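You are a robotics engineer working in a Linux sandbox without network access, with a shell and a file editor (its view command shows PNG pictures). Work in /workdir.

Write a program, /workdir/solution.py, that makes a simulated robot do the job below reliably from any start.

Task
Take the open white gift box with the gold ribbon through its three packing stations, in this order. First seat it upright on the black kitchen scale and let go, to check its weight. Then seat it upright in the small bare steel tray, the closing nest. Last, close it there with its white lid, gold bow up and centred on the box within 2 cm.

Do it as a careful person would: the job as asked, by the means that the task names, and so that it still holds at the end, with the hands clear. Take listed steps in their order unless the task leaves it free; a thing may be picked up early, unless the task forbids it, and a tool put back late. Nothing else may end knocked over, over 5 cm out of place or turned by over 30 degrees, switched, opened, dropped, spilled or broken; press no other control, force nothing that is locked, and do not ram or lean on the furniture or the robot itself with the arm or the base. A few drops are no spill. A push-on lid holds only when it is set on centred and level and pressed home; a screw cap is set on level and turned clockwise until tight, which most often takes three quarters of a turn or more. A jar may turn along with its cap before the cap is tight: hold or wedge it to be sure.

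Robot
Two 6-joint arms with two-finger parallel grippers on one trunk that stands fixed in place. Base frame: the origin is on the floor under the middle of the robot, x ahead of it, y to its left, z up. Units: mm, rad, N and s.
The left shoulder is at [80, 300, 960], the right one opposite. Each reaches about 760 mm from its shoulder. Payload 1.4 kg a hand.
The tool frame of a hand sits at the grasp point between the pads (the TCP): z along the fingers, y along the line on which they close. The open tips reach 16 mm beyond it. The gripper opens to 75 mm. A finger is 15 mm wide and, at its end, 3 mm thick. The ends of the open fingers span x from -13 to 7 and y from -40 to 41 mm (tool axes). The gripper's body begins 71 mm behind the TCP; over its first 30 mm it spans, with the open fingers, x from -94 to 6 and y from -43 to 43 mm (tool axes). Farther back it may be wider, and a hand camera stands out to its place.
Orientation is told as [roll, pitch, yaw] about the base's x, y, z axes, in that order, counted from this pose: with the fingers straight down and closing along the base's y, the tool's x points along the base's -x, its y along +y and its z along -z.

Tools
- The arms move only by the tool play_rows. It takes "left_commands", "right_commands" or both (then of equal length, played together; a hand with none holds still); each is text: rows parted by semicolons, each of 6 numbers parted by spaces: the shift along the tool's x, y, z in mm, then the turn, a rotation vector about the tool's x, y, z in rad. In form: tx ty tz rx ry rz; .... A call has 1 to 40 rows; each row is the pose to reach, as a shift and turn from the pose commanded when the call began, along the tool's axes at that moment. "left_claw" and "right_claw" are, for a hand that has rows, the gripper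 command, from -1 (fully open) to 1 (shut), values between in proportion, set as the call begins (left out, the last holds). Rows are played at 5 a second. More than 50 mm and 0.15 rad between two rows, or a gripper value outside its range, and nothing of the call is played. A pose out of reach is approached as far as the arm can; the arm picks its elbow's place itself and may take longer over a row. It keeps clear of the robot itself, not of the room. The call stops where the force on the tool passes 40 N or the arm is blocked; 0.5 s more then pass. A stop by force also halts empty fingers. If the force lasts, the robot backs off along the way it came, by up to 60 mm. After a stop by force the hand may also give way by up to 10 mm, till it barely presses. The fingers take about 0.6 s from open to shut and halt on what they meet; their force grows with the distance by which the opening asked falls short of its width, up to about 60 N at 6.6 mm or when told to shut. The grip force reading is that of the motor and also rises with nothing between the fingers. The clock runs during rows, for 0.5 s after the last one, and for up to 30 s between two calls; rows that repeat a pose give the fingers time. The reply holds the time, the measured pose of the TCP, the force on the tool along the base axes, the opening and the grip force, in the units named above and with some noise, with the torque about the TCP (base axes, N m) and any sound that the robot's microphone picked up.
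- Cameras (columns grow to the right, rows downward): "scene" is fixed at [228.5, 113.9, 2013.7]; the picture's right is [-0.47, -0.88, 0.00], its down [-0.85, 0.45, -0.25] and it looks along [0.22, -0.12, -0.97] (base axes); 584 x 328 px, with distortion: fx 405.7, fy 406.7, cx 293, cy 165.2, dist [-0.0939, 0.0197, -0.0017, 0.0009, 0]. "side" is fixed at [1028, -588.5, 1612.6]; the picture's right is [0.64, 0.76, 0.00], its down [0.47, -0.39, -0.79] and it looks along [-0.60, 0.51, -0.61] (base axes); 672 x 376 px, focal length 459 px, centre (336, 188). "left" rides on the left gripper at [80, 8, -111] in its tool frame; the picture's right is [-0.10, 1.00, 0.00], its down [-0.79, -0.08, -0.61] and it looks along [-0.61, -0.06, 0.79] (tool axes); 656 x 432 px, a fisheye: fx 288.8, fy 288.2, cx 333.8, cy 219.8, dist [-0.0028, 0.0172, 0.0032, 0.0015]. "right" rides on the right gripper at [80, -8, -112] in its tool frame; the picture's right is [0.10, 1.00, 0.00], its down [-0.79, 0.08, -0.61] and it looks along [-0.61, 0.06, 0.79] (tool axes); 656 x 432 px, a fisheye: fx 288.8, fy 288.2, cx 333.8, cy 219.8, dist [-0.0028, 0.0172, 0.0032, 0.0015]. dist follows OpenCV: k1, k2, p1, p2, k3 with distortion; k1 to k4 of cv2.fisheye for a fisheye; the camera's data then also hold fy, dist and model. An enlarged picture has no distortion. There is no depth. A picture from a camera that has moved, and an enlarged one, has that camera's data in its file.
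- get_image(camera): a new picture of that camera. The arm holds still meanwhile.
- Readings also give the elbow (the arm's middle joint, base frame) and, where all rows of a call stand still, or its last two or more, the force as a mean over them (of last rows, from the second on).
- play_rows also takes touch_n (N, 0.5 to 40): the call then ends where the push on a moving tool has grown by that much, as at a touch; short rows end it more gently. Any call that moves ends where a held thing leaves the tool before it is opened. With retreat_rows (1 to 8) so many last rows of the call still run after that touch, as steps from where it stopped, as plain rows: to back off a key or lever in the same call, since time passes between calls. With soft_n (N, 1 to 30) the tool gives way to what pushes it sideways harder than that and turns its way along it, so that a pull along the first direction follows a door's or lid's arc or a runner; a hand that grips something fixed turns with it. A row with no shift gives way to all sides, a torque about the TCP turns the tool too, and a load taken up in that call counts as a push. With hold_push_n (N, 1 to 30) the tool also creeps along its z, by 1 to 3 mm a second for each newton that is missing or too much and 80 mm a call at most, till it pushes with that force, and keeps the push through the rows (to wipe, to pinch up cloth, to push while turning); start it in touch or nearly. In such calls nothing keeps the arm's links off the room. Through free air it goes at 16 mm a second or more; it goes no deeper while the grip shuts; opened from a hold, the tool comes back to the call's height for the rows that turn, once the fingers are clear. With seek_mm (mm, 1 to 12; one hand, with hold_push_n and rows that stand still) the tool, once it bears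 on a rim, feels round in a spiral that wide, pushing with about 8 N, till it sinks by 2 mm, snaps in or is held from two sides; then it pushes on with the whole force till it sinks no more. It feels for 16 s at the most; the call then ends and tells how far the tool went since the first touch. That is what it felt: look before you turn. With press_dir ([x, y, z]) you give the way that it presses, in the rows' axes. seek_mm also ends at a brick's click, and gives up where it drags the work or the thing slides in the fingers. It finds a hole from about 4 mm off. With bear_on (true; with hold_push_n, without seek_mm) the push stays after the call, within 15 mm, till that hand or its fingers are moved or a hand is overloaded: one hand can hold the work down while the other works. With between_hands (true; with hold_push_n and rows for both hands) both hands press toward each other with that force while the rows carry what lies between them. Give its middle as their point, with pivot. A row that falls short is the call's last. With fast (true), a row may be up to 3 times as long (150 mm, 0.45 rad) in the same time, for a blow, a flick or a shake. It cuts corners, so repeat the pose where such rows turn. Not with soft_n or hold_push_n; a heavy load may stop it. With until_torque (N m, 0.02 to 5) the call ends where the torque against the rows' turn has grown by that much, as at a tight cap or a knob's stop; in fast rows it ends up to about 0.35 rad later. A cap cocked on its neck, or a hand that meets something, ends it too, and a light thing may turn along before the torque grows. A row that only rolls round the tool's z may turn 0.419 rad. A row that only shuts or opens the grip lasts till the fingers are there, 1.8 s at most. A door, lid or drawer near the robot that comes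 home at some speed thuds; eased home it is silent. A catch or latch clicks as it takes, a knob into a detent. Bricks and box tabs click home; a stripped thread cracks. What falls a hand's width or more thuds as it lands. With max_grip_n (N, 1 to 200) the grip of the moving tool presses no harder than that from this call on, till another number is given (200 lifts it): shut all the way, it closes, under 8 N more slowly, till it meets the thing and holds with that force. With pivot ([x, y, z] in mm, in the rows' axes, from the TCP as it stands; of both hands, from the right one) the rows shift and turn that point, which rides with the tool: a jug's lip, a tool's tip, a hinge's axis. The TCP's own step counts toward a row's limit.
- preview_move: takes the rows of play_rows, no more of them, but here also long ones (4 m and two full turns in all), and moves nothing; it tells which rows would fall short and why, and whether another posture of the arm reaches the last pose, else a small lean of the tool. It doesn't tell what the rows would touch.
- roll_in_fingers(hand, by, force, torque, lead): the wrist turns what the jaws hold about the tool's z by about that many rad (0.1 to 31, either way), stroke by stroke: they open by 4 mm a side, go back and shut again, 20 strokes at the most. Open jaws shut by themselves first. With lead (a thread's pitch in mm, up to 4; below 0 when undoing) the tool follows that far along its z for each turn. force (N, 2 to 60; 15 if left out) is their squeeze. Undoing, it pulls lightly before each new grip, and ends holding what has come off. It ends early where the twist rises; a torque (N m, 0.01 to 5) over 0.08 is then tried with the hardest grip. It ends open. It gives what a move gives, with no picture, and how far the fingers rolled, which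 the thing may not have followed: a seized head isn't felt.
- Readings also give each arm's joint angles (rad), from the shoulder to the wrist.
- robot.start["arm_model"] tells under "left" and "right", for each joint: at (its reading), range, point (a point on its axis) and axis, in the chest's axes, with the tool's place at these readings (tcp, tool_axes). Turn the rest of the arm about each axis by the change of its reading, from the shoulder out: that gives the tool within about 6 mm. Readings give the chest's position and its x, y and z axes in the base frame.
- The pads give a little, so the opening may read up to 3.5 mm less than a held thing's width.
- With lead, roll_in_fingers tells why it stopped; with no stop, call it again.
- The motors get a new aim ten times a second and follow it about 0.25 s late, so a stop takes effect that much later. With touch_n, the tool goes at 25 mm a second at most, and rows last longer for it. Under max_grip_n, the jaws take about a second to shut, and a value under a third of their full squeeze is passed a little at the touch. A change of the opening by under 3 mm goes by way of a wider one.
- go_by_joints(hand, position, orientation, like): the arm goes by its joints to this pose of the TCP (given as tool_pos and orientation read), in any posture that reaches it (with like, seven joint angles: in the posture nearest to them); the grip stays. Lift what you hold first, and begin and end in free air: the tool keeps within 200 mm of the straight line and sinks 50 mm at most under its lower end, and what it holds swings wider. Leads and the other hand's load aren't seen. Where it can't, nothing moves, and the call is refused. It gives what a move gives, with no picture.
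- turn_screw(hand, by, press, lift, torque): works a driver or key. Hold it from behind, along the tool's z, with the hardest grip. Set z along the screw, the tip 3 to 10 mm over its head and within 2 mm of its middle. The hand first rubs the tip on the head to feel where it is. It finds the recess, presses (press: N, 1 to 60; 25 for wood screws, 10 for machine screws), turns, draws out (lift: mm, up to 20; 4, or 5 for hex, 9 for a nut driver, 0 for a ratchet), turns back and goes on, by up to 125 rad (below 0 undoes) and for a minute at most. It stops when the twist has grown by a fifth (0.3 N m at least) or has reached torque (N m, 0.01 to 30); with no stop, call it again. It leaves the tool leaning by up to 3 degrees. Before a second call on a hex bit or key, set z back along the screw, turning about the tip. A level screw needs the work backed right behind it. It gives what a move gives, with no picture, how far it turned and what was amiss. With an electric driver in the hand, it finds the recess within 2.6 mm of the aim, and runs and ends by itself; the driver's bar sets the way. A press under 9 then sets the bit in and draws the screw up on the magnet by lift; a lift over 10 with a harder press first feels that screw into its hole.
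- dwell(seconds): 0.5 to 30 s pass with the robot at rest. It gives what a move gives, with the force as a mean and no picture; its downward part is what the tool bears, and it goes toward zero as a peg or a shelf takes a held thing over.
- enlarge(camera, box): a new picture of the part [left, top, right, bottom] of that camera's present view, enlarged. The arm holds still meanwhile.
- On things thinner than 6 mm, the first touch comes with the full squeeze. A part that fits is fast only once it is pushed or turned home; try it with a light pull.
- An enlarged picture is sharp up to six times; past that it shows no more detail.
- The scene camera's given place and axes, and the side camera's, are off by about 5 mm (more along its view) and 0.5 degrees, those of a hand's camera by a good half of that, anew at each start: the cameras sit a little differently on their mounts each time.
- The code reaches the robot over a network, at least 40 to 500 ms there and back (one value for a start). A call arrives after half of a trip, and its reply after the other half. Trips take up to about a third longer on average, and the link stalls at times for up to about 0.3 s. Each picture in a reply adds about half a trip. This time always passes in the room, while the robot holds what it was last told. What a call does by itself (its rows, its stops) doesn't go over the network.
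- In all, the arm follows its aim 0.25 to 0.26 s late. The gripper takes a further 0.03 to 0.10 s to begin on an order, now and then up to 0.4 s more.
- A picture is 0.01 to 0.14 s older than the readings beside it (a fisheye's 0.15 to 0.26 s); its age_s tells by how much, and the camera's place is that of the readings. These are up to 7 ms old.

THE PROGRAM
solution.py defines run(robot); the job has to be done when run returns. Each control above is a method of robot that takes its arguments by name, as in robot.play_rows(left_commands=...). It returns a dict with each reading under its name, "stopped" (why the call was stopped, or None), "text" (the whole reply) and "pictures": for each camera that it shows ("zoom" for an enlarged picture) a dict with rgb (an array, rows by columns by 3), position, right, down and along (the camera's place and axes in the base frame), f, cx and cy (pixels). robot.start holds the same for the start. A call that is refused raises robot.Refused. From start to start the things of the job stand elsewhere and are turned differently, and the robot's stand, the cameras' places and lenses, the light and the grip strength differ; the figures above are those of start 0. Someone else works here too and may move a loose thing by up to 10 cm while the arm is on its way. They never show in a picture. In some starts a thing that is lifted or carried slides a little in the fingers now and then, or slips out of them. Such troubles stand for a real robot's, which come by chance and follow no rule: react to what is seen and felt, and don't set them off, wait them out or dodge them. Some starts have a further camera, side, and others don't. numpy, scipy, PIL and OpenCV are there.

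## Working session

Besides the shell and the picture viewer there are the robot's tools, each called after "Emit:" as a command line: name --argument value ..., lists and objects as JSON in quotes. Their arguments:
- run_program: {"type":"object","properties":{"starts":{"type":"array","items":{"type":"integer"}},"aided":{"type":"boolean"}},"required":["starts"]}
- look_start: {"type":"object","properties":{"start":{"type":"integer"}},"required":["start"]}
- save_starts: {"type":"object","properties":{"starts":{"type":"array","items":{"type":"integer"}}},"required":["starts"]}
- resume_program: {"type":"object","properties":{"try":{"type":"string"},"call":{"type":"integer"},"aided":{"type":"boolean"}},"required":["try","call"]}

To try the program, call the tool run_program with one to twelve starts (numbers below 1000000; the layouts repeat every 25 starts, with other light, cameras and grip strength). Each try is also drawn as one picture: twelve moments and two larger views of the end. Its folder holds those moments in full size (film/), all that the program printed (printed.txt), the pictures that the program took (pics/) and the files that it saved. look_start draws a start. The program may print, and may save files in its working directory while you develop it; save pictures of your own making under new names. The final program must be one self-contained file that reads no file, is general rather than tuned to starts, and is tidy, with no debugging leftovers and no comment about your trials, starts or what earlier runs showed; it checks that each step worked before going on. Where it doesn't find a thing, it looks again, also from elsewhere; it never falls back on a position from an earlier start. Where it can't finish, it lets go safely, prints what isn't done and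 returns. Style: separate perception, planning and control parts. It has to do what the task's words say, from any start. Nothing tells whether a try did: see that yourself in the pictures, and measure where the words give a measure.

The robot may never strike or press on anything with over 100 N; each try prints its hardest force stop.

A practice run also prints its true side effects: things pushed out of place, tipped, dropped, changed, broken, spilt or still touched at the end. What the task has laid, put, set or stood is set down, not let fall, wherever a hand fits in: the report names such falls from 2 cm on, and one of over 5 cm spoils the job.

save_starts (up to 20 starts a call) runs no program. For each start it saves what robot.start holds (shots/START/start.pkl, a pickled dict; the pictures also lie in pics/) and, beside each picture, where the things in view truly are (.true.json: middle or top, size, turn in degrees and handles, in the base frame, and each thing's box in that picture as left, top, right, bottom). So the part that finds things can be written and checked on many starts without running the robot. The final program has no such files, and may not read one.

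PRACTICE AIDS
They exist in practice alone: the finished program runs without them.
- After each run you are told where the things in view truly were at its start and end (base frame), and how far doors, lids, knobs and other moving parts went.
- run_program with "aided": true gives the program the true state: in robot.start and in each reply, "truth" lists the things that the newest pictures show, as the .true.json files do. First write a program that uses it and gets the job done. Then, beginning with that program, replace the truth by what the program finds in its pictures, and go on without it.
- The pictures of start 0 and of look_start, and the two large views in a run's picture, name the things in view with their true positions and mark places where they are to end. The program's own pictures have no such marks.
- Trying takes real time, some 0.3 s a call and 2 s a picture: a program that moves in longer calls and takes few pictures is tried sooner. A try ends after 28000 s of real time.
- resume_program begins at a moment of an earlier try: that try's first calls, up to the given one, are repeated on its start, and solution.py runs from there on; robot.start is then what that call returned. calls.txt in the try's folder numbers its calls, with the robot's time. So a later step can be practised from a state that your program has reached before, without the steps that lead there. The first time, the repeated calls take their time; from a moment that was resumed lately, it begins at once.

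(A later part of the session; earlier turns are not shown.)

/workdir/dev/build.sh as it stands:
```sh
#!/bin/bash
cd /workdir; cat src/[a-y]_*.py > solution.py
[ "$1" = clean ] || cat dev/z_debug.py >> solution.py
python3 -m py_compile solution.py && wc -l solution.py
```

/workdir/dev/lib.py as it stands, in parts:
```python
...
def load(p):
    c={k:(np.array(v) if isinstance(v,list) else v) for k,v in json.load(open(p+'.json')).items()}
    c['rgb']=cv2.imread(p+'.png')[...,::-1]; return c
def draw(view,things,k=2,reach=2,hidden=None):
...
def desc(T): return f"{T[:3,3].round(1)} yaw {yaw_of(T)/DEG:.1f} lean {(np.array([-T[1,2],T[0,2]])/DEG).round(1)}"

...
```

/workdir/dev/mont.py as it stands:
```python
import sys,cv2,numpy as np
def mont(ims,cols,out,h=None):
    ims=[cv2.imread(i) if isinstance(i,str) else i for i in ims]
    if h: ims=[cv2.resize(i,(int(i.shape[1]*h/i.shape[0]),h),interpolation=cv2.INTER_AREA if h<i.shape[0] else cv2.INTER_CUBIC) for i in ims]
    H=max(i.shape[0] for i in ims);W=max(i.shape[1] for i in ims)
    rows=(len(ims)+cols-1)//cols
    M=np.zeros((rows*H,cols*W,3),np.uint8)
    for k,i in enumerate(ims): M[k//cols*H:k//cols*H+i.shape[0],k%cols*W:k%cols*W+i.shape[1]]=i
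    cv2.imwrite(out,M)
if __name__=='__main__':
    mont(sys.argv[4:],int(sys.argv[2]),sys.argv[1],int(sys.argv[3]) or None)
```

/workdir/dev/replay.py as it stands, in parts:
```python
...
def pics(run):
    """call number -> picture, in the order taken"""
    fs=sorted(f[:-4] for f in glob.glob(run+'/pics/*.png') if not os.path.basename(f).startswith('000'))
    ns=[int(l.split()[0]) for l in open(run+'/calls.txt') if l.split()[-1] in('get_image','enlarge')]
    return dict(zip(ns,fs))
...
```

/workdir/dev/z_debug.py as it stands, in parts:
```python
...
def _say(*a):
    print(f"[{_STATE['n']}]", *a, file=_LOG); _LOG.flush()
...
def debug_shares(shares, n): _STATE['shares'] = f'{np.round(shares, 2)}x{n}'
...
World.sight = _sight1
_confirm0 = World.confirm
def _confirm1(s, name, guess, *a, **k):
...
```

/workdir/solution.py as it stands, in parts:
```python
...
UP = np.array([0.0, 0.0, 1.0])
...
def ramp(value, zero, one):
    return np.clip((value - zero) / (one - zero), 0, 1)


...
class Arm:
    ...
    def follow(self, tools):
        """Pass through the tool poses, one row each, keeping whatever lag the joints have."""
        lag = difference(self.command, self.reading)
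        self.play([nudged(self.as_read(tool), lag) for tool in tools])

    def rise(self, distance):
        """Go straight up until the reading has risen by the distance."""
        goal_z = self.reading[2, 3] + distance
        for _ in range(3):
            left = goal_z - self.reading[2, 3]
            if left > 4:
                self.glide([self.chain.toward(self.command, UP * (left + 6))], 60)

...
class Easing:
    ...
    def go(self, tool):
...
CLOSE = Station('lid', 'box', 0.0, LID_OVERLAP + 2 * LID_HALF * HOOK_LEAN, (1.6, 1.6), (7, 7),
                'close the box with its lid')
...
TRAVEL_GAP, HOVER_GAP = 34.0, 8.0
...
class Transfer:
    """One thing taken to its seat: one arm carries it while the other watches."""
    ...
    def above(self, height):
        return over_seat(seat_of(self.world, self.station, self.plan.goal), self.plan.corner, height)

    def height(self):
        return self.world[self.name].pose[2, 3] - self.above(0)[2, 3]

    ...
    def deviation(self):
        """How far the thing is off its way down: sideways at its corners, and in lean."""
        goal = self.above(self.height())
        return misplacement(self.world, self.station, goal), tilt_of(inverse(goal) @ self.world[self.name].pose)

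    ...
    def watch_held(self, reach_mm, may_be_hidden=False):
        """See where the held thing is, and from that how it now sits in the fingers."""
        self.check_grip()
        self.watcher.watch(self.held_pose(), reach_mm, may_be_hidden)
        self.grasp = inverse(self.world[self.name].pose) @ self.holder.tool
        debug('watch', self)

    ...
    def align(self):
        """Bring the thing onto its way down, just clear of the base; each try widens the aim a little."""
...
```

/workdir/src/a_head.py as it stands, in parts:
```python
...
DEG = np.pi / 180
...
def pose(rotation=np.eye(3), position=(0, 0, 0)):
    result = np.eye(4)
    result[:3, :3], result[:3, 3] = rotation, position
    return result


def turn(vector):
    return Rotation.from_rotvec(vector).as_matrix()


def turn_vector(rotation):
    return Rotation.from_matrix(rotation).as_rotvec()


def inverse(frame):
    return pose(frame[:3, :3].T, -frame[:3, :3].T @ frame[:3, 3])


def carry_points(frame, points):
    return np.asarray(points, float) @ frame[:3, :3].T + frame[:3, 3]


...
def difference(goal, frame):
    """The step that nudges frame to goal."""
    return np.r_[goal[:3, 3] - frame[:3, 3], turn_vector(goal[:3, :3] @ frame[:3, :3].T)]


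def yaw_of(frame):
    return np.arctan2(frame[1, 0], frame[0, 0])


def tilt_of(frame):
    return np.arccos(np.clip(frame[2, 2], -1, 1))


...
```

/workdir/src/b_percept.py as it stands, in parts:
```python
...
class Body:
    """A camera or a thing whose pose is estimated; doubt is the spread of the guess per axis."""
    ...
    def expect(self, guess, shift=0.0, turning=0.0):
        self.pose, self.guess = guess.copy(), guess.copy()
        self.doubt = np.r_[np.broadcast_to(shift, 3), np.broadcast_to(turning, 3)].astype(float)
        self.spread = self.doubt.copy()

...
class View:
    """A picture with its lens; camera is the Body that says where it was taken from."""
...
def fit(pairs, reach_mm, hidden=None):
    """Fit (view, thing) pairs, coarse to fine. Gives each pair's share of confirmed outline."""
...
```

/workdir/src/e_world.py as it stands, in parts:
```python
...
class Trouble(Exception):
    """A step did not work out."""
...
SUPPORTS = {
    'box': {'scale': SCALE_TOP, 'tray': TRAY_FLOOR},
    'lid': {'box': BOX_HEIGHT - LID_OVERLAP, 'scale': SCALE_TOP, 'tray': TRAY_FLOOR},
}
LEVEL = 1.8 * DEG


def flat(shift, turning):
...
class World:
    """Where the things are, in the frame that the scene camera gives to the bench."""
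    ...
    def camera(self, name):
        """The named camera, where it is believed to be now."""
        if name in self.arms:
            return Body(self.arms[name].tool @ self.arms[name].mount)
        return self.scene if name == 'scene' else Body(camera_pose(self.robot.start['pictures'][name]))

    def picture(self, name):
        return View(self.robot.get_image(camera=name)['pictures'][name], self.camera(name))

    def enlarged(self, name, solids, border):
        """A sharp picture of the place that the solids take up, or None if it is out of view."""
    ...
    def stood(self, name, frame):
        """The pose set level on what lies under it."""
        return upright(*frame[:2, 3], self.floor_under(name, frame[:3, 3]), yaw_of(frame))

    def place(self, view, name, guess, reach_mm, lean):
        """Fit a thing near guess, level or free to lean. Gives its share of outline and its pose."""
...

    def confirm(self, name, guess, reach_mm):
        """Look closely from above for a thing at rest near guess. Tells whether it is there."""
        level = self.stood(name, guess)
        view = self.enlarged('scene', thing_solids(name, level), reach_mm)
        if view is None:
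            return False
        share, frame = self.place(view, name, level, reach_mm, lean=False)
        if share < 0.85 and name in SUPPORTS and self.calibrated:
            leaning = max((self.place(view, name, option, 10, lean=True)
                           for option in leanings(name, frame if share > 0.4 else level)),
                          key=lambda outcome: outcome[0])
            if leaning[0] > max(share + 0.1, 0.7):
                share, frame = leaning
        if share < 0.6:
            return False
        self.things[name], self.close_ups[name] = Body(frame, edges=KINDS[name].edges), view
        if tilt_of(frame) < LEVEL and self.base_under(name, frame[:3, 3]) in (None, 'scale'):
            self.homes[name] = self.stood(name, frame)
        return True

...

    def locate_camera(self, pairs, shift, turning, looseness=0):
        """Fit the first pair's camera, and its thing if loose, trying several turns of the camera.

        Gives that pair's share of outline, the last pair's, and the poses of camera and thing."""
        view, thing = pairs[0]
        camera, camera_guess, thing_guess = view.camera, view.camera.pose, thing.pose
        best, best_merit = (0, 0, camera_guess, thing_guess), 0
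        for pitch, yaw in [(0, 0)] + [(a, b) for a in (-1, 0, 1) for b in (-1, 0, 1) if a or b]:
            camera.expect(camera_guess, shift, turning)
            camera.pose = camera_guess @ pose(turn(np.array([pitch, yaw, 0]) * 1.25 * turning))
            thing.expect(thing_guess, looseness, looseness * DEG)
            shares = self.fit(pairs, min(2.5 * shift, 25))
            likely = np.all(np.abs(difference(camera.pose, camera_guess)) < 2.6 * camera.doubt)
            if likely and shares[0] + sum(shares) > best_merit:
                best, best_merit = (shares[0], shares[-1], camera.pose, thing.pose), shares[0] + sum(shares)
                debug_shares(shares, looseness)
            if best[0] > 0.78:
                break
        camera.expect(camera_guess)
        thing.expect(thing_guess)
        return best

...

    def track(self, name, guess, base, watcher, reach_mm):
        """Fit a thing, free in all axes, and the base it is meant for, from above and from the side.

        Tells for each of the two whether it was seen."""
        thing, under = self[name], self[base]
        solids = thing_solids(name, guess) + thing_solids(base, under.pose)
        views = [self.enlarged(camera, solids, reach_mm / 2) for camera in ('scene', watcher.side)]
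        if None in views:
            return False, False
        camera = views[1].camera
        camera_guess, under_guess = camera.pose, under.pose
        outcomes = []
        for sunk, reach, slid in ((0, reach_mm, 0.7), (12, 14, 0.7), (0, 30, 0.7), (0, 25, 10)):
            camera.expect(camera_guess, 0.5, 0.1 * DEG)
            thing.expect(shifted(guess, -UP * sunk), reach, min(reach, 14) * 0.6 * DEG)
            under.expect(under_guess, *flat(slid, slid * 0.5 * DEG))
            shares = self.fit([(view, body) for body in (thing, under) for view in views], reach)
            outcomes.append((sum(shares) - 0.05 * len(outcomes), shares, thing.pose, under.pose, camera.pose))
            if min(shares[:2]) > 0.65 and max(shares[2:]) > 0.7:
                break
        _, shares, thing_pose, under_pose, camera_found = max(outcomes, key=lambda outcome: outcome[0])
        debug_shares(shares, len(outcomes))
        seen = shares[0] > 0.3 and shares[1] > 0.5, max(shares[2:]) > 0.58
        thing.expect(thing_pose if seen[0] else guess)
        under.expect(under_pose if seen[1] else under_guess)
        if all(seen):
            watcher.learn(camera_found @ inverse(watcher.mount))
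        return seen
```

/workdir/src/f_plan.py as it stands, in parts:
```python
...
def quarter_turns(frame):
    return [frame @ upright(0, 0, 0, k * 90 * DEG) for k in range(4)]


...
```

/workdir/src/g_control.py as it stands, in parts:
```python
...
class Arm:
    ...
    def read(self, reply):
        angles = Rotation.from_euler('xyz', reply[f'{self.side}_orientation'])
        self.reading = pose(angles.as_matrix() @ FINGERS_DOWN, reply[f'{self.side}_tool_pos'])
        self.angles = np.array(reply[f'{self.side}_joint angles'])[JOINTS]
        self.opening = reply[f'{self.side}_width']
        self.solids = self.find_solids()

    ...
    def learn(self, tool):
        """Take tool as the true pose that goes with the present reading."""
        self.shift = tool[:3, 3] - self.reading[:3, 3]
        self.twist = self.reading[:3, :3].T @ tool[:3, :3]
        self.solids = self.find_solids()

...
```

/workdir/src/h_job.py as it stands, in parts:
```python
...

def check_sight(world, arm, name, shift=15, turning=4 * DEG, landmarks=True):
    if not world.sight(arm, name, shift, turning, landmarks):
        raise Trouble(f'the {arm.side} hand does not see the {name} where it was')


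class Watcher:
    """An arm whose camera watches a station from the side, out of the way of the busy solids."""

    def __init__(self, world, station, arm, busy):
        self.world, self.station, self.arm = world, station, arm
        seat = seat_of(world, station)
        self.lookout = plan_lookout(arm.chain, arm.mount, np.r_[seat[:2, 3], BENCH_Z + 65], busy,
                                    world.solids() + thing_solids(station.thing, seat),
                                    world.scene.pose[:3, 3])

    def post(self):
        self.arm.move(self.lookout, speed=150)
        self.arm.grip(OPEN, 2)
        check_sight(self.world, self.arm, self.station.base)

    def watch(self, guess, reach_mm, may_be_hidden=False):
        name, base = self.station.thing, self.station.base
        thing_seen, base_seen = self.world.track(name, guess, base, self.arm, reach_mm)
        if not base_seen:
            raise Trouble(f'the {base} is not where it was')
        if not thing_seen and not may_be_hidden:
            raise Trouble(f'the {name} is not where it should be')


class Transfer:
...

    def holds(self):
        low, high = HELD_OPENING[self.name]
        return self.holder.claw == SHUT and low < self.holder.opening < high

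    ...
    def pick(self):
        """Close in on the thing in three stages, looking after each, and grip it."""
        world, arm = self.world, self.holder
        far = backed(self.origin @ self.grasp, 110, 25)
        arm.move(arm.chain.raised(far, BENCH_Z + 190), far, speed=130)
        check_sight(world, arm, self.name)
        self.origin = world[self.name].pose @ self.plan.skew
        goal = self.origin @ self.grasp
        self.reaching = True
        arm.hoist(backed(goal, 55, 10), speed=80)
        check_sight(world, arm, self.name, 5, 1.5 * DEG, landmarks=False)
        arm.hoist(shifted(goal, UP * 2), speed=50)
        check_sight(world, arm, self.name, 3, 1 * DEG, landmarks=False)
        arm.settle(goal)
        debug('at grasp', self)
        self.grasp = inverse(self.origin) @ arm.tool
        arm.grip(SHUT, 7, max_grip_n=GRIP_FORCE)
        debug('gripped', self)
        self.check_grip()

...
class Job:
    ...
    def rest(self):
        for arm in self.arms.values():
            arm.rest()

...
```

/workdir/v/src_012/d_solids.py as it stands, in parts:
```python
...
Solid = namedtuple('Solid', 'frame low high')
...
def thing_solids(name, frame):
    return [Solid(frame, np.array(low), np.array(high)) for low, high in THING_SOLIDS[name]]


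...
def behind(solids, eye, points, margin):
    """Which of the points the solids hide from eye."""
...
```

```bash
cd /workdir; python3 - <<'E'
import json,glob,pickle,numpy as np
f=sorted(glob.glob('shots/16/pics/*scene.true.json'))[0]
d=json.load(open(f))
for t in (d if isinstance(d,list) else d.get('things',d)):
    if any(k in str(t.get('name')) for k in ('gift','lid','tray')): print(t)
P=pickle.load(open('runs/013_start16/plays.pkl','rb'))
np.set_printoptions(precision=2,suppress=True,linewidth=200)
for n,side,c,r,a,F in P:
    if 156<=n<=182: print(n,side,c[:3,3],r[:3,3]-c[:3,3],a,F)
E
for r in runs/01[12]_start*; do echo -n "$r "; grep 'done box' $r/debug.txt | tail -1 | grep -o 'T ([^)]*)' | tr '\n' ' ';  grep 'done lid' $r/debug.txt | tail -1 | grep -o 'T ([^)]*)' | tr '\n' ' '; grep -c 'watch lid' $r/debug.txt; done
```

```text
{'name': 'gift box', 'centre': [504.0, 351.0, 958.0], 'size': [131.0, 131.0, 97.0], 'yaw': 105.0, 'tilt': 0, 'foot_top_z': [910.0, 1007.0], 'box': [315, 244, 371, 302]}
{'name': 'drip tray', 'top': [507.0, -58.0, 912.0], 'size': [180.0, 128.0], 'yaw': 154.0}
{'name': 'box lid', 'centre': [468.0, -321.0, 936.0], 'size': [139.0, 139.0, 52.0], 'yaw': 46.0, 'tilt': 0, 'foot_top_z': [910.0, 962.0], 'box': [195, 115, 234, 154]}
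156 right [ 478.33  -71.57 1101.98] [-3.23 -2.13 -1.48] [ 0.28  0.24  1.38  0.68  0.78 -0.6 ] [-7.1, -1.4, -4.9]
157 right [ 485.03  -69.31 1099.88] [-2.43 -2.09  4.52] [ 0.29  0.26  1.35  0.67  0.79 -0.6 ] [0.3, -2.1, 2.5]
160 right [ 491.65  -67.1  1073.4 ] [-2.65 -1.3   4.7 ] [ 0.29  0.32  1.33  0.69  0.78 -0.63] [0.1, -0.6, 1.2]
163 right [ 505.63  -63.13 1053.37] [-2.83 -1.47  4.33] [ 0.29  0.37  1.35  0.62  0.79 -0.62] [-0.4, -0.2, 1.6]
166 right [ 509.17  -61.92 1033.88] [ 1.33 -0.08 16.42] [ 0.29  0.41  1.31  0.64  0.79 -0.62] [-5.6, -1.7, 0.2]
169 right [ 509.17  -61.92 1063.61] [-1.67 -0.98  1.49] [ 0.29  0.45  1.17  0.79  0.8  -0.62] [-6.7, -0.8, -3.5]
170 right [ 509.17  -61.92 1078.54] [-2.47 -1.08  1.56] [ 0.29  0.46  1.09  0.85  0.8  -0.62] [-6.5, -0.1, -3.2]
173 right [ 494.32  -67.59 1073.84] [-2.02 -0.41  2.46] [ 0.27  0.3   1.42  0.56  0.73 -0.59] [-6.7, -2.4, -3.5]
176 right [ 496.98  -67.11 1068.41] [-2.58 -1.49  2.89] [ 0.27  0.3   1.43  0.55  0.74 -0.58] [1.1, 0.2, 1.4]
179 right [ 510.21  -62.4  1048.43] [-2.91 -1.7   7.57] [ 0.27  0.35  1.43  0.5   0.74 -0.58] [-2.7, -0.2, 0.5]
182 right [ 513.56  -61.86 1029.08] [ 3.14 -0.54 19.52] [ 0.27  0.41  1.35  0.55  0.74 -0.59] [-3.3, -0.9, 1.7]
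runs/011_start10 0
runs/011_start14 0
runs/011_start15 T ([476.0, -158.0, 962.0], 180.0, 0, 914.0) T ([477.0, -159.0, 1011.0], 0.0, 0, 985.0) 8
runs/011_start4 0
runs/011_start5 T ([453.0, -40.0, 962.0], -94.0, 0, 914.0) T ([456.0, -41.0, 1011.0], 176.0, 0, 985.0) 6
runs/011_start6 T ([538.0, -98.0, 962.0], 83.0, 0, 914.0) T ([540.0, -98.0, 1011.0], 174.0, 0, 985.0) 10
runs/012_start1 T ([527.0, -42.0, 962.0], 122.0, 0, 914.0) T ([528.0, -43.0, 1011.0], -148.0, 0, 985.0) 7
runs/012_start10 T ([519.0, -93.0, 962.0], 169.0, 0, 914.0) T ([523.0, -94.0, 1011.0], 170.0, 0, 985.0) 13
runs/012_start11 0
runs/012_start12 T ([554.0, -33.0, 962.0], -89.0, 0, 914.0) T ([563.0, -32.0, 1011.0], -177.0, 0, 985.0) 39
runs/012_start13 T ([529.0, -25.0, 962.0], -57.0, 0, 914.0) T ([530.0, -22.0, 1011.0], 31.0, 0, 985.0) 33
runs/012_start14 0
runs/012_start16 T ([511.0, -57.0, 962.0], 64.0, 0, 914.0) T ([512.0, -56.0, 1011.0], 64.0, 0, 985.0) 31
runs/012_start17 T ([530.0, -116.0, 962.0], -89.0, 0, 914.0) T ([532.0, -116.0, 1011.0], -179.0, 0, 985.0) 6
runs/012_start3 T ([487.0, -48.0, 962.0], 175.0, 0, 914.0) T ([488.0, -49.0, 1011.0], 175.0, 0, 985.0) 6
runs/012_start4 T ([437.0, -114.0, 962.0], 104.0, 0, 914.0) T ([438.0, -114.0, 1011.0], 14.0, 0, 985.0) 7
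runs/012_start8 T ([535.0, -92.0, 962.0], -11.0, 0, 914.0) T ([539.0, -92.0, 1011.0], -12.0, 0, 985.0) 25
runs/012_start9 T ([573.0, -41.0, 962.0], -100.0, 0, 914.0) T ([573.0, -43.0, 1011.0], 170.0, 0, 985.0) 17
```

```bash
cd /workdir; ls runs/013_start16/pics | sed -n '1,3p'; ls runs/013_start16/pics | grep -E '^(16[4-8]|27[0-4]|26[01])'; python3 - <<'E'
import cv2,glob,numpy as np
ims=[]
for n in (168,229,261,274):
    f=glob.glob(f'runs/013_start16/pics/{n}_*.png')[0]
    im=cv2.rotate(cv2.imread(f),cv2.ROTATE_180); print(im.shape)
    h,w=im.shape[:2]
    im=im[int(h*0.05):int(h*0.55)]
    ims.append(cv2.resize(im,(1000,int(im.shape[0]*1000/w)),interpolation=cv2.INTER_CUBIC))
H=min(i.shape[0] for i in ims); ims=[i[:H] for i in ims]
cv2.imwrite('v/m.png',np.vstack([np.hstack(ims[:2]),np.hstack(ims[2:])]))
E
```

```text
000_left.json
000_left.png
000_right.json
164_zoom.json
164_zoom.png
165_zoom.json
165_zoom.png
168_left.json
168_left.png
261_zoom.json
261_zoom.png
270_zoom.json
270_zoom.png
272_zoom.json
272_zoom.png
273_zoom.json
273_zoom.png
(432, 656, 3)
(328, 584, 3)
(327, 584, 3)Traceback (most recent call last):
  File "<stdin>", line 4, in <module>
IndexError: list index out of range
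```

View /workdir/v/m.png

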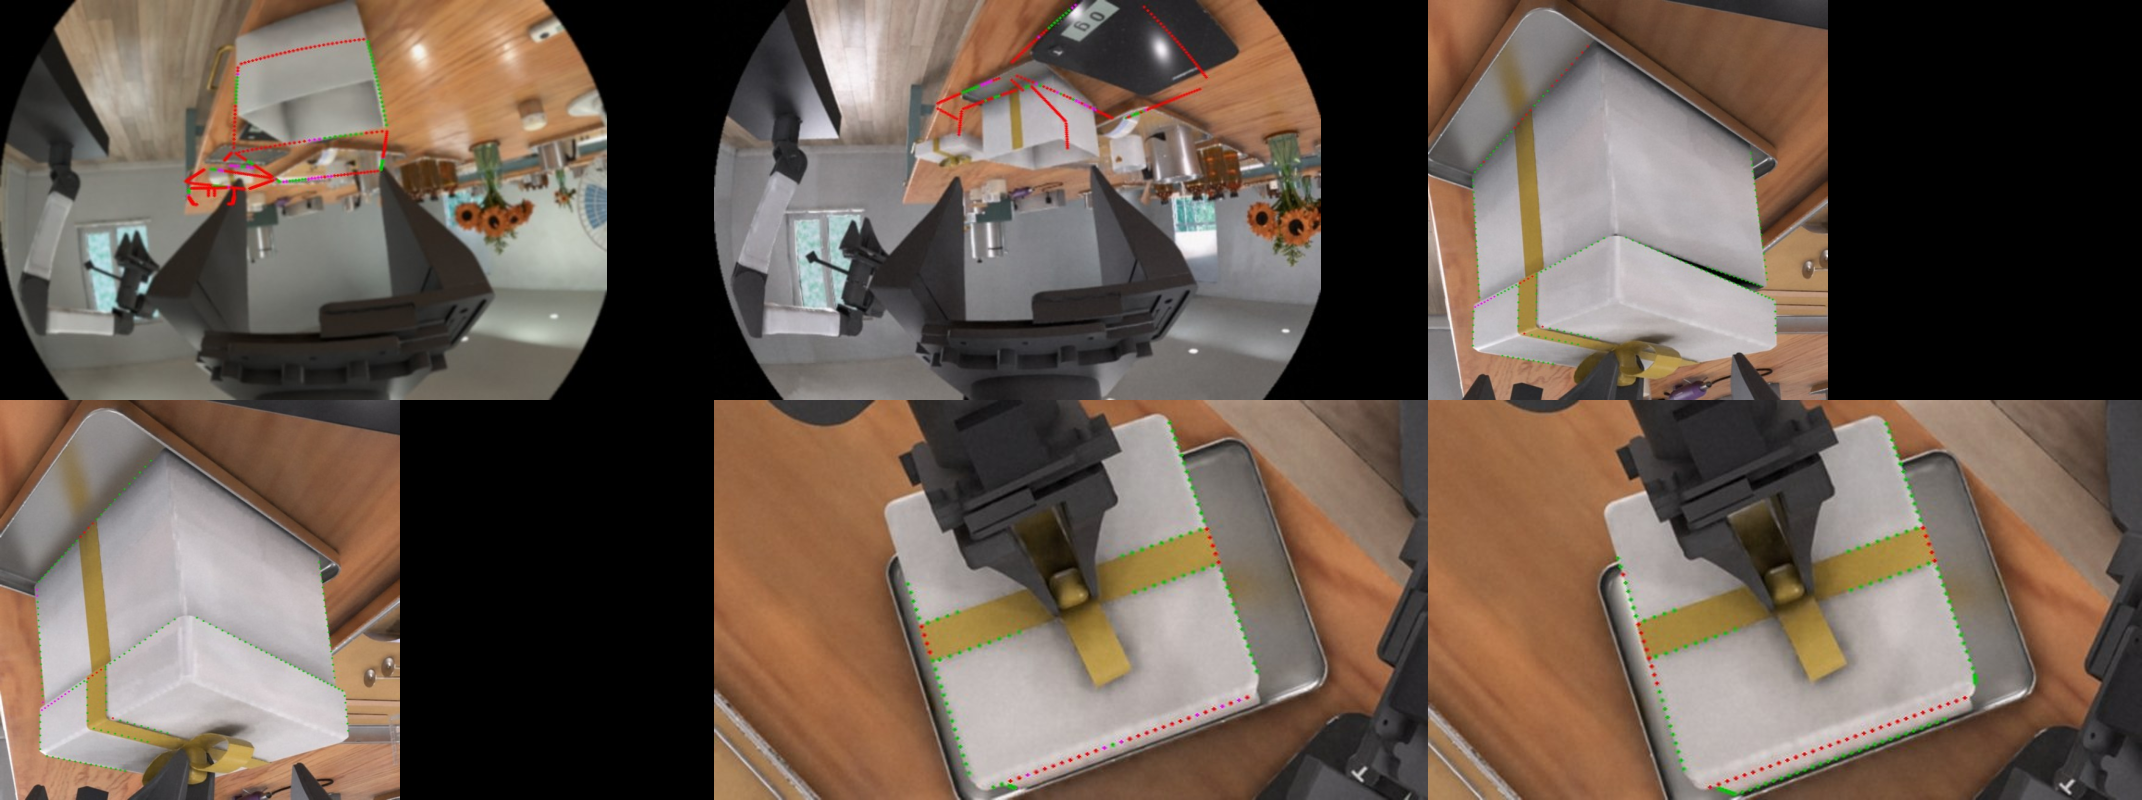

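```bash
cd /workdir; cat dev/replay.py dev/lib.py
```

```text
from lib import *
def pics(run):
    """call number -> picture, in the order taken"""
    fs=sorted(f[:-4] for f in glob.glob(run+'/pics/*.png') if not os.path.basename(f).startswith('000'))
    ns=[int(l.split()[0]) for l in open(run+'/calls.txt') if l.split()[-1] in('get_image','enlarge')]
    return dict(zip(ns,fs))
def wire(im,view,solids,k=1,col=(0,255,255)):
    for s in solids:
        s=Solid(*s)
        C=np.stack(np.meshgrid(*[(0,1)]*3,indexing='ij'),-1).reshape(-1,3)
        for a in range(8):
            for b in range(a):
                if np.abs(C[a]-C[b]).sum()==1:
                    t=np.linspace(0,1,8)[:,None]
                    P=view.project(carry_points(s.frame,s.low+(C[a]*(1-t)+C[b]*t)*(s.high-s.low)))
                    if P.min()>-5e3 and P.max()<5e3: cv2.polylines(im,[np.rint((P+.5)*k-.5).astype(np.int32)],False,col,1,cv2.LINE_AA)
    return im
if __name__=='__main__':
    run=sys.argv[1]; F=pickle.load(open(run+'/fits.pkl','rb')); P=pics(run); ims=[]
    for n in map(int,sys.argv[2:]):
        f=[f for f in F if any(p[0]==n for p in f['pairs'])][-1]; p=[p for p in f['pairs'] if p[0]==n][0]
        pic=load(P[n]); v=View(pic,Body(f['after'][p[1]][0]))
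        im=cv2.resize((255*(pic['rgb'][...,::-1]/255)**0.6).astype(np.uint8),None,fx=1.5,fy=1.5,interpolation=cv2.INTER_CUBIC)
        ims.append(wire(im,v,f['arms'],1.5))
    mont(ims,2,'v/m.png')
import json,pickle,glob,os,sys,time
for f in sorted(glob.glob('/workdir/src/[a-y]_*.py')): exec(compile(open(f).read(),f,'exec'))
from mont import mont
np.set_printoptions(precision=2,suppress=True,linewidth=170)
def load(p):
    c={k:(np.array(v) if isinstance(v,list) else v) for k,v in json.load(open(p+'.json')).items()}
    c['rgb']=cv2.imread(p+'.png')[...,::-1]; return c
def draw(view,things,k=2,reach=2,hidden=None):
    im=cv2.resize(np.ascontiguousarray(view.rgb[...,::-1]).astype(np.uint8),None,fx=k,fy=k,interpolation=cv2.INTER_CUBIC)
    for t in things:
        for m in match_thing(view,t,reach,hidden):
            e,s,P=misfit(m); px=view.project(P)
            for a,b,w,ee,ss in zip(px,m.pixels,m.weights,e,s):
                c=(0,0,255) if w==0 else ((0,255,0) if abs(ee)<max(1,1.2*np.linalg.norm(ss)) else (255,0,255))
                cv2.circle(im,tuple(np.rint(((a+.5)*k-.5)*16).astype(int).tolist()),20,c,-1,cv2.LINE_AA,4)
    return im
def desc(T): return f"{T[:3,3].round(1)} yaw {yaw_of(T)/DEG:.1f} lean {(np.array([-T[1,2],T[0,2]])/DEG).round(1)}"

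def debug_shares(*a): print(a)
```

```bash
cd /workdir; cat > dev/t14.py <<'E'
from replay import *
run='runs/'+sys.argv[1]; F=pickle.load(open(run+'/fits.pkl','rb')); P=pics(run); ims=[]
for n in map(int,sys.argv[2:]):
    fs=[f for f in F if len(f['pairs'])==4 and f['pairs'][1][0]==n]
    f=max(fs,key=lambda f:sum(f['result'])); p=f['pairs']
    S=Body(f['after'][p[0][1]][0]); C=Body(f['before'][p[1][1]][0],0.5,0.1*DEG)
    L=Body(f['after'][p[0][2]][0],3,2*DEG,lid_edges); B=Body(f['after'][p[2][2]][0],(5,5,5),3*DEG,box_edges)
    vs=[View(load(P[p[0][0]]),S),View(load(P[n]),C)]
    arms=[Solid(*s) for s in f['arms']]
    def hidden(view,thing,pts):
        eye=view.camera.pose[:3,3]
        oth=thing_solids('lid',L.pose)[1:]+thing_solids('box',B.pose) if thing is L else thing_solids('lid',L.pose)+thing_solids('tray',f['known']['tray'])
        return behind(oth,eye,pts,1.5)|behind(arms,eye,pts,5)
    r=fit([(v,t) for t in (L,B) for v in vs],6,hidden)
    d=inverse(B.pose)@L.pose; d=min(quarter_turns(d),key=lambda o:abs(yaw_of(o)))
    print(n,np.round(r,2),'box',desc(B.pose),'rel',desc(d),'z',carry_points(d,[(-67,-67,0),(67,-67,0),(-67,67,0),(67,67,0)])[:,2]-97)
    im=cv2.rotate(draw(vs[1],[],2),cv2.ROTATE_180); ims.append(im[:int(im.shape[0]*.6)])
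mont(ims,2,'v/m.png')
E
python3 dev/t14.py 013_start16 162 165 168 181 229 261; python3 - <<'E'
import cv2; print(cv2.imread('/workdir/v/m.png').shape)
E
```

```text
162 [0.91 0.85 1.   0.93] box [511.4 -52.8 914.1] yaw -26.4 lean [-0.  -0.1] rel [-10.5  -9.6 120.4] yaw 0.1 lean [ 3.9 -3.8] z [14.39 23.3  23.51 32.42]
165 [0.75 0.91 0.88 0.88] box [511.3 -52.7 913.9] yaw -26.6 lean [0.7 0.5] rel [ -1.6   0.5 100.6] yaw 0.1 lean [ 3.1 -3.9] z [-4.67  4.58  2.53 11.78]
168 [0.79 0.95 0.18 0.93] box [515.2 -51.2 916.6] yaw -25.4 lean [2.5 1.9] rel [-1.1  2.1 91.1] yaw -0.8 lean [-1.9 -7. ] z [-12.02   4.44 -16.29   0.17]
181 [0.79 0.91 0.2  0.85] box [516. -52. 914.] yaw -26.3 lean [0.7 0.6] rel [-1.3  1.  99.4] yaw -0.3 lean [ 3.5 -4.7] z [-7.16  3.7   1.13 11.99]
229 [0.77 0.94 0.28 0.89] box [519.9 -50.2 917.2] yaw -25.6 lean [2.5 2.4] rel [-1.   1.5 91.6] yaw -0.4 lean [-0.8 -7.2] z [-12.98   3.88 -14.76   2.11]
261 [0.86 0.95 0.45 0.89] box [533.  -47.8 919.6] yaw -27.9 lean [0.1 3.3] rel [-0.6 -1.7 90.5] yaw 1.8 lean [ 2.8 -7.1] z [-17.96  -1.1  -11.95   4.91]
(2361, 2624, 3)
```

```bash
cd /workdir; awk '{n=substr($1,2)+0; if(n>=307&&n<=321)print}' runs/013_start16/debug.txt | cut -c1-200; python3 dev/mont.py v/m.png 3 400 runs/013_start16/fit_31[0-4].jpg
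```

```text
[307] TROUBLE the lid does not go down onto the box 
[309] confirm lid False [0.29, 0.45, 0.27, 0.26, 0.29, 0.26, 0.21, 0.28, 0.0, 0.62] [ 526.   -47.2 1034.3] y64.7 l[ 2.1 -5. ]
[311] confirm lid True [0.92] [ 468.3 -319.3  910. ] y49.1 l[ 0. -0.]
[312] confirm box True [0.99] [538.8 -43.2 914. ] y-25.3 l[ 0. -0.]
[313] confirm tray True [0.77] [523.3 -53.9 910. ] y154.1 l[0. 0.]
[314] confirm scale True [0.88] [562.2 150.6 910. ] y0.4 l[0. 0.]
[314] TROUBLE the box is no longer seated in the tray 
[315] confirm box True [1.0] [539.1 -43.  914. ] y-25.2 l[ 0. -0.]
[316] confirm tray True [0.77] [523.4 -53.9 910. ] y154.2 l[0. 0.]
[317] confirm lid True [0.92] [ 468.3 -319.1  910. ] y49.1 l[ 0. -0.]
[318] confirm scale True [0.86] [562.2 150.6 910. ] y0.4 l[0. 0.]
[321] sight left tray False tries 9 [0.5  0.99 0.89 0.73]x0 shift [ 4.6  2.5 -6.1] twist [0.6 2.6 2. ]
[321] TROUBLE the left hand does not see the tray where it was 
```

View /workdir/v/m.png

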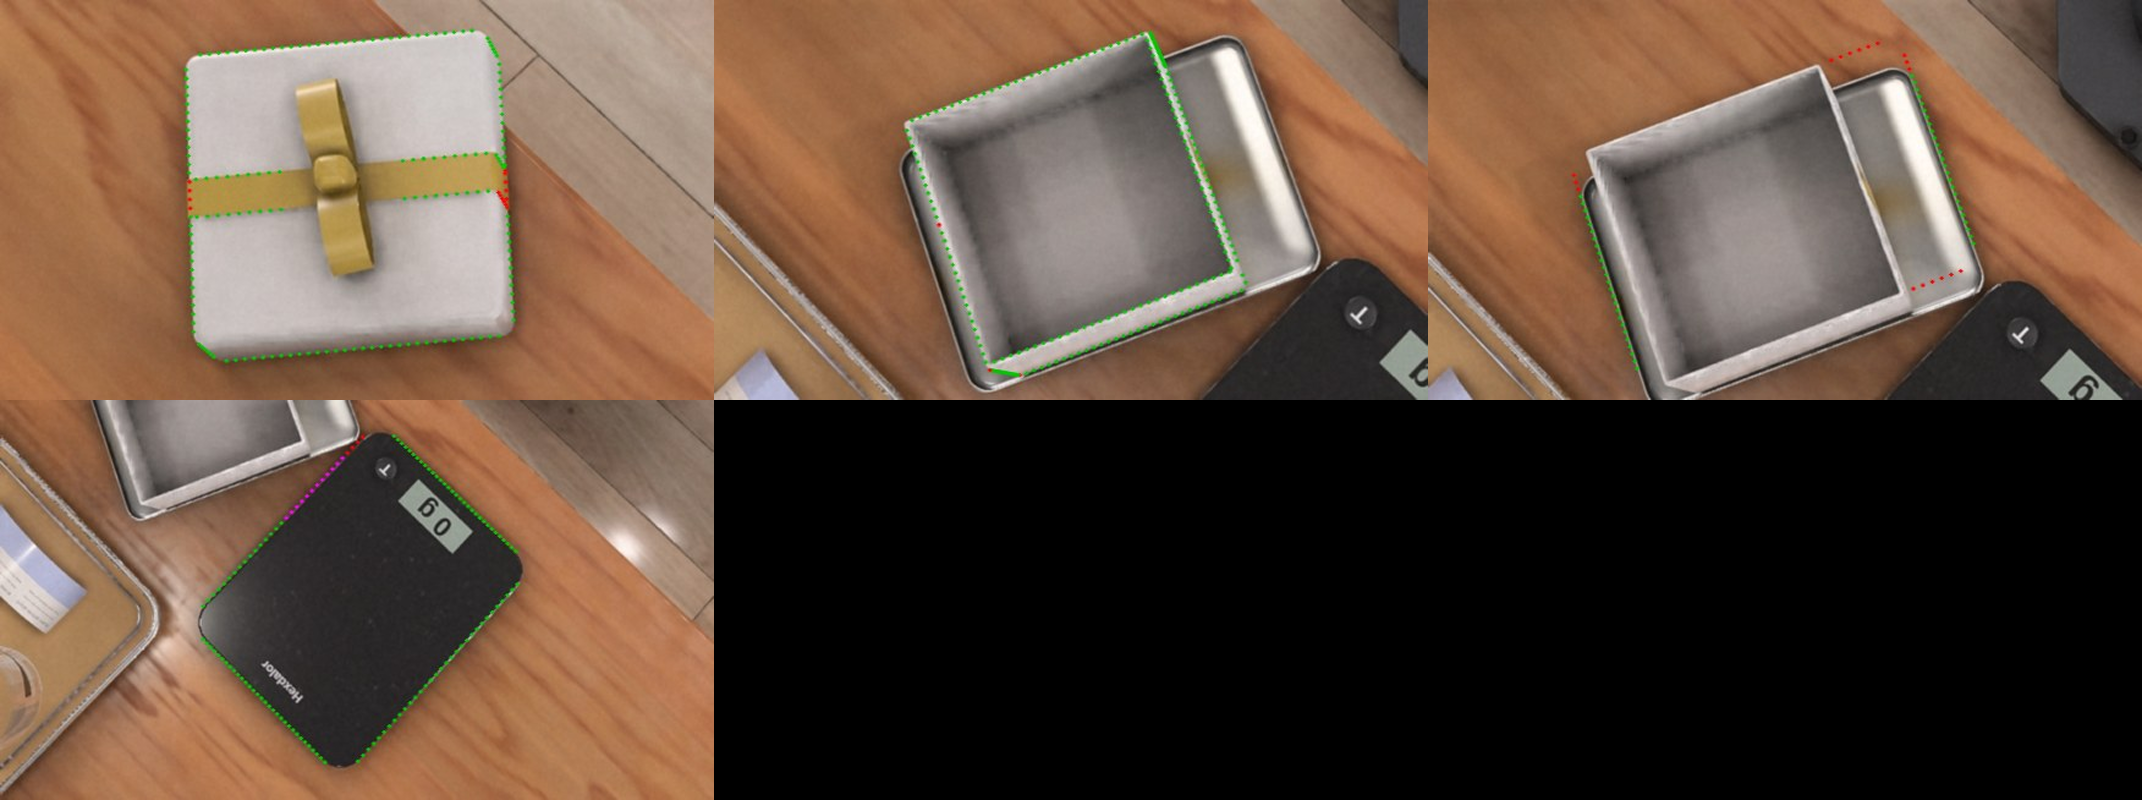

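```bash
cd /workdir; python3 - <<'E'
import re
p='src/e_world.py'; s=open(p).read()
old=s[s.index("    def confirm(self, name, guess, reach_mm):"):s.index("        if share < 0.85 and name in SUPPORTS and self.calibrated:")]
new='''    def confirm(self, name, guess, reach_mm):
        """Look closely from above for a thing at rest near guess. Tells whether it is there."""
        level = self.stood(name, guess)
        view = self.enlarged('scene', thing_solids(name, level), max(reach_mm, 20))
        if view is None:
            return False
        share, frame = self.place(view, name, level, reach_mm, lean=False)
        if share < 0.9:
            farther = self.place(view, name, level, 2.5 * reach_mm, lean=False)
            if farther[0] > share + 0.05:
                share, frame = farther
'''
s=s.replace(old,new)
old=s[s.index("    def locate_camera("):s.index("    def track(")]
new='''    def locate_camera(self, pairs, shift, turning, judge, looseness=0):
        """Fit the first pair's camera, and its thing if loose, trying several turns of the camera.

        Gives the best fit's shares of outline, as judge rates them, and its camera's and thing's poses."""
        view, thing = pairs[0]
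        camera, camera_guess, thing_guess = view.camera, view.camera.pose, thing.pose
        best, best_merit = (0, camera_guess, thing_guess), 0
        for pitch, yaw in [(0, 0)] + [(a, b) for a in (-1, 0, 1) for b in (-1, 0, 1) if a or b]:
            camera.expect(camera_guess, shift, turning)
            camera.pose = camera_guess @ pose(turn(np.array([pitch, yaw, 0]) * 1.25 * turning))
            thing.expect(thing_guess, looseness, looseness * DEG)
            shares = self.fit(pairs, min(2.5 * shift, 25))
            likely = np.all(np.abs(difference(camera.pose, camera_guess)) < 2.6 * camera.doubt)
            if likely and judge(shares) + sum(shares) > best_merit:
                best, best_merit = (judge(shares), camera.pose, thing.pose), judge(shares) + sum(shares)
                debug_shares(shares, looseness)
            if best[0] > 0.78:
                break
        camera.expect(camera_guess)
        thing.expect(thing_guess)
        return best

    def orient(self, arm):
        """Learn the arm's true pose from its view of at least two things. Tells whether it could."""
        view = self.picture(arm.side)
        share, camera, _ = self.locate_camera([(view, thing) for thing in self.things.values()],
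                                              *ARM_DOUBT, lambda shares: sorted(shares)[-2])
        if share > 0.6:
            arm.learn(camera @ inverse(arm.mount))
        return share > 0.6

    def sight(self, arm, name, doubt=None):
        """Learn the arm's true pose from its view of a thing at rest. Tells whether that was in place.

        With no doubt given, the other things serve as landmarks, and the thing may turn out to lean."""
        view, thing = self.picture(arm.side), self[name]
        pairs = [(view, thing)] + [(view, t) for t in self.things.values() if not doubt and t is not thing]
        share, camera, _ = self.locate_camera(pairs, *(doubt or ARM_DOUBT), lambda shares: shares[0])
        leans = tilt_of(thing.pose) > LEVEL
        if not doubt and (leans or share < 0.72):
            loose_share, loose_camera, frame = self.locate_camera(
                pairs + [(self.close_ups[name], thing)], *ARM_DOUBT,
                lambda shares: shares[0] * (shares[-1] > 0.6), looseness=8)
            if loose_share > max(share + 0.12 * (not leans), 0.6):
                share, camera = loose_share, loose_camera
                thing.expect(frame)
        if share > 0.6:
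            arm.learn(camera @ inverse(arm.mount))
        return share > 0.6

'''
s=s.replace(old,new)
s=s.replace("LEVEL = 1.8 * DEG\n","LEVEL = 1.8 * DEG\nARM_DOUBT = (15.0, 4 * DEG)\n")
open(p,'w').write(s)

p='src/h_job.py'; s=open(p).read()
old=s[s.index("def check_sight("):s.index("class Watcher:")]
s=s.replace(old,"")
s=s.replace("""        check_sight(self.world, self.arm, self.station.base)
""","""        if not self.world.orient(self.arm):
            raise Trouble(f'the {self.arm.side} hand does not see the things where they were')
""")
s=s.replace("check_sight(world, arm, self.name, 5, 1.5 * DEG, landmarks=False)","self.check_sight((5, 1.5 * DEG))")
s=s.replace("check_sight(world, arm, self.name, 3, 1 * DEG, landmarks=False)","self.check_sight((3, 1 * DEG))")
s=s.replace("check_sight(world, arm, self.name)","self.check_sight()")
s=s.replace("""    def holds(self):""","""    def check_sight(self, doubt=None):
        if not self.world.sight(self.holder, self.name, doubt):
            raise Trouble(f'the {self.holder.side} hand does not see the {self.name} where it was')

    def holds(self):""")
open(p,'w').write(s)

p='dev/z_debug.py'; s=open(p).read()
s=s.replace("_confirm0 = World.confirm","""_orient0 = World.orient
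def _orient1(s, arm):
    n0 = len(_STATE['fits']); r = _orient0(s, arm)
    _say('orient', arm.side, r, 'tries', len(_STATE['fits']) - n0, _STATE.pop('shares', ''), 'shift', arm.shift.round(1), 'twist', (turn_vector(arm.twist) / DEG).round(1))
    return r
World.orient = _orient1
_confirm0 = World.confirm""")
open(p,'w').write(s)
E
grep -h 'sight.*\(scale\|tray\) \|sight left box True tries . \[[^]]* [^]]*\]' runs/013_*/debug.txt runs/012_*/debug.txt | sed 's/shift.*//' | awk '{$1="";print}' | sort | uniq | head -70
```

```text
 sight left box True tries 1 [0.79 0.98 0.92 0.75]x1
 sight left box True tries 1 [0.8 0.97 1. 0.85]x1
 sight left box True tries 1 [0.81 0.93 0.89 0.84]x1
 sight left box True tries 1 [0.81 0.98 0.96 0.89]x1
 sight left box True tries 1 [0.81 0.99 0.91 0.52]x1
 sight left box True tries 1 [0.83 0.91 1. 0.78]x1
 sight left box True tries 1 [0.83 0.97 0.95 0.88]x1
 sight left box True tries 1 [0.84 0.85 0.93 0.87]x1
 sight left box True tries 1 [0.84 0.86 1. 0.81]x1
 sight left box True tries 1 [0.84 0.87 1. 0.78]x1
 sight left box True tries 1 [0.84 0.98 1. 0.8 ]x1
 sight left box True tries 1 [0.84 1. 1. 0.82]x1
 sight left box True tries 1 [0.85 0.97 1. 0.79]x1
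 sight left box True tries 1 [0.85 1. 0.99 0.84]x1
 sight left box True tries 1 [0.86 0. 1. 0.55]x1
 sight left box True tries 1 [0.86 0.98 0.94 0.77]x0
 sight left box True tries 1 [0.87 0.98 0.65 0.8 ]x1
 sight left box True tries 1 [0.88 0.98 1. 0.89]x1
 sight left box True tries 1 [0.89 0.84 0.84 0.92]x1
 sight left box True tries 1 [0.89 0.96 0.97 0.82]x0
 sight left box True tries 1 [0.9 0.95 0.83 0.89]x1
 sight left box True tries 1 [0.9 0.98 1. 0.91]x0
 sight left box True tries 1 [0.9 1. 0.99 0.91]x1
 sight left box True tries 1 [0.91 0.98 1. 0.83]x0
 sight left box True tries 1 [0.92 0.22 0. 0. ]x1
 sight left box True tries 1 [0.92 0.72 1. 0. ]x1
 sight left box True tries 1 [0.93 0.96 0.85 0.82]x1
 sight left box True tries 1 [0.94 1. 0.89 0.85]x1
 sight left box True tries 1 [0.95 0.78 1. 0. ]x1
 sight left box True tries 1 [0.96 0.48 0. 0. ]x1
 sight left box True tries 1 [0.96 0.57 0.98 0.36]x0
 sight left box True tries 1 [0.96 0.66 0.99 0.12]x1
 sight left box True tries 1 [0.96 0.75 1. 0. ]x0
 sight left box True tries 1 [0.96 1. 0.89 1. ]x1
 sight left box True tries 1 [0.96 1. 0.9 1. ]x1
 sight left box True tries 1 [0.96 1. 0.91 0.98]x0
 sight left box True tries 1 [0.96 1. 0.92 0.9 ]x1
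 sight left box True tries 1 [0.97 0.53 0.75 0.93]x0
 sight left box True tries 1 [0.97 0.7 0. 0. ]x1
 sight left box True tries 1 [0.97 0.7 0.98 0.33]x1
 sight left box True tries 1 [0.97 0.85 0.82 0. ]x0
 sight left box True tries 1 [0.97 0.97 0.82 0. ]x1
 sight left box True tries 1 [0.97 1. 0. 0. ]x1
 sight left box True tries 1 [0.97 1. 0.89 1. ]x1
 sight left box True tries 1 [0.97 1. 0.91 0.98]x1
 sight left box True tries 1 [0.97 1. 0.92 1. ]x1
 sight left box True tries 1 [0.98 0.2 0. 0. ]x1
 sight left box True tries 1 [0.98 0.22 1. 0. ]x0
 sight left box True tries 1 [0.98 0.52 1. 0. ]x1
 sight left box True tries 1 [0.98 0.65 1. 0. ]x1
 sight left box True tries 1 [0.98 0.78 1. 0. ]x1
 sight left box True tries 1 [0.98 0.8 0.85 0.94]x1
 sight left box True tries 1 [0.98 1. 0.91 1. ]x1
 sight left box True tries 1 [0.99 0.18 0. 0. ]x1
 sight left box True tries 1 [0.99 0.32 0. 0. ]x1
 sight left box True tries 1 [0.99 0.57 0. 0. ]x0
 sight left box True tries 1 [0.99 0.78 0. 0. ]x1
 sight left box True tries 1 [0.99 0.8 0. 0. ]x1
 sight left box True tries 1 [0.99 0.8 1. 0.38]x1
 sight left box True tries 1 [0.99 0.8 1. 0.85]x1
 sight left box True tries 1 [1. 0.1 1. 0.96]x1
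 sight left box True tries 1 [1. 0.25 1. 1. ]x1
 sight left box True tries 1 [1. 0.57 0.96 0.89]x0
 sight left box True tries 1 [1. 0.57 0.99 0.96]x1
 sight left box True tries 1 [1. 0.63 0.78 0.82]x1
 sight left box True tries 1 [1. 0.73 0.73 0.89]x1
 sight left box True tries 1 [1. 0.94 0. 0. ]x1
 sight left box True tries 1 [1. 0.95 0. 0. ]x1
 sight left box True tries 2 [0.88 0.5 0. 0. ]x0
 sight left box True tries 2 [0.99 0. 0. 0. ]x0
```

```bash
cd /workdir; python3 - <<'E'
p='src/e_world.py'; s=open(p).read()
s=s.replace("""*ARM_DOUBT, lambda shares: sorted(shares)[-2])
        if share > 0.6:
            arm.learn(camera @ inverse(arm.mount))
        return share > 0.6
""","""*ARM_DOUBT, lambda shares: np.mean(sorted(shares)[-2:]))
        if share > 0.55:
            arm.learn(camera @ inverse(arm.mount))
        return share > 0.55
""").replace("from its view of at least two things.","from its view of all the things.")
open(p,'w').write(s)
E
cat > dev/z_exp.py <<'E'

# ---- experiment: lid descents
_HOOK = [4 * DEG, 2.5, 30.5, 0.75]
def over_seat(seat, corner, height):
    lean, push, h_push, slope = _HOOK
    share = ramp(height, 6, 24)
    drift = min(slope * max(height - h_push, 0), 14) - push
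    return seat @ pose(turn(np.cross(UP, corner) * lean * share), corner * drift * share + UP * height)
_VARIANTS = {'old': (4, 3.0, 24, 0.5), 'a': (4, 2.5, 30.5, 0.75), 'b': (5, 2.5, 31.5, 0.62), 'c': (3, 2.5, 29.5, 0.9), 'd': (5, 4.0, 31.5, 0.8), 'e': (4, 4.0, 30, 0.9), 'f': (2.2, 1.5, 28.5, 0.9)}
_set_down0 = Transfer.set_down
def _set_down1(self):
    if self.station is not CLOSE: return _set_down0(self)
    out = {}
    for rep in range(3):
        for key, (lean, push, h_push, slope) in _VARIANTS.items():
            _HOOK[:] = lean * DEG, push, h_push, slope
            self.station = CLOSE._replace(clear=26 + 139 * lean * DEG)
            c = self.station.clear
            self.easing.line = difference(self.above(c + 1), self.above(c))[:3]
            try:
                self.easing.go(self.above(c + HOVER_GAP) @ self.grasp); self.watch_held(8)
                self.align()
                before, off = self.height(), self.deviation()[0]
                heights = np.linspace(before, 12, int((before - 12) / 3) + 2)[1:]
                self.holder.follow([self.above(h) @ self.grasp for h in heights])
                try: self.watch_held(6)
                except Trouble: pass
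                t = _STATE['truth']['box lid']['centre'][2] - 1011
                _say('TRIAL', key, 'OK ' if t < 18 else 'BLK', 'h', t, 'off', off.round(1), 'box', _STATE['truth']['gift box']['centre'], _STATE['truth']['gift box']['tilt'])
                out.setdefault(key, []).append(int(t < 18))
            except Trouble as e:
                _say('TRIAL', key, 'ERR', e)
            self.holder.rise(c + HOVER_GAP + 4 - self.height())
            try: self.watch_held(14)
            except Trouble as e: _say('after rise', e)
    print(out)
    raise SystemError('experiment over')
Transfer.set_down = _set_down1
E
dev/build.sh; cat dev/z_exp.py >> solution.py; python3 -m py_compile solution.py
```

```text
1636 solution.py
```

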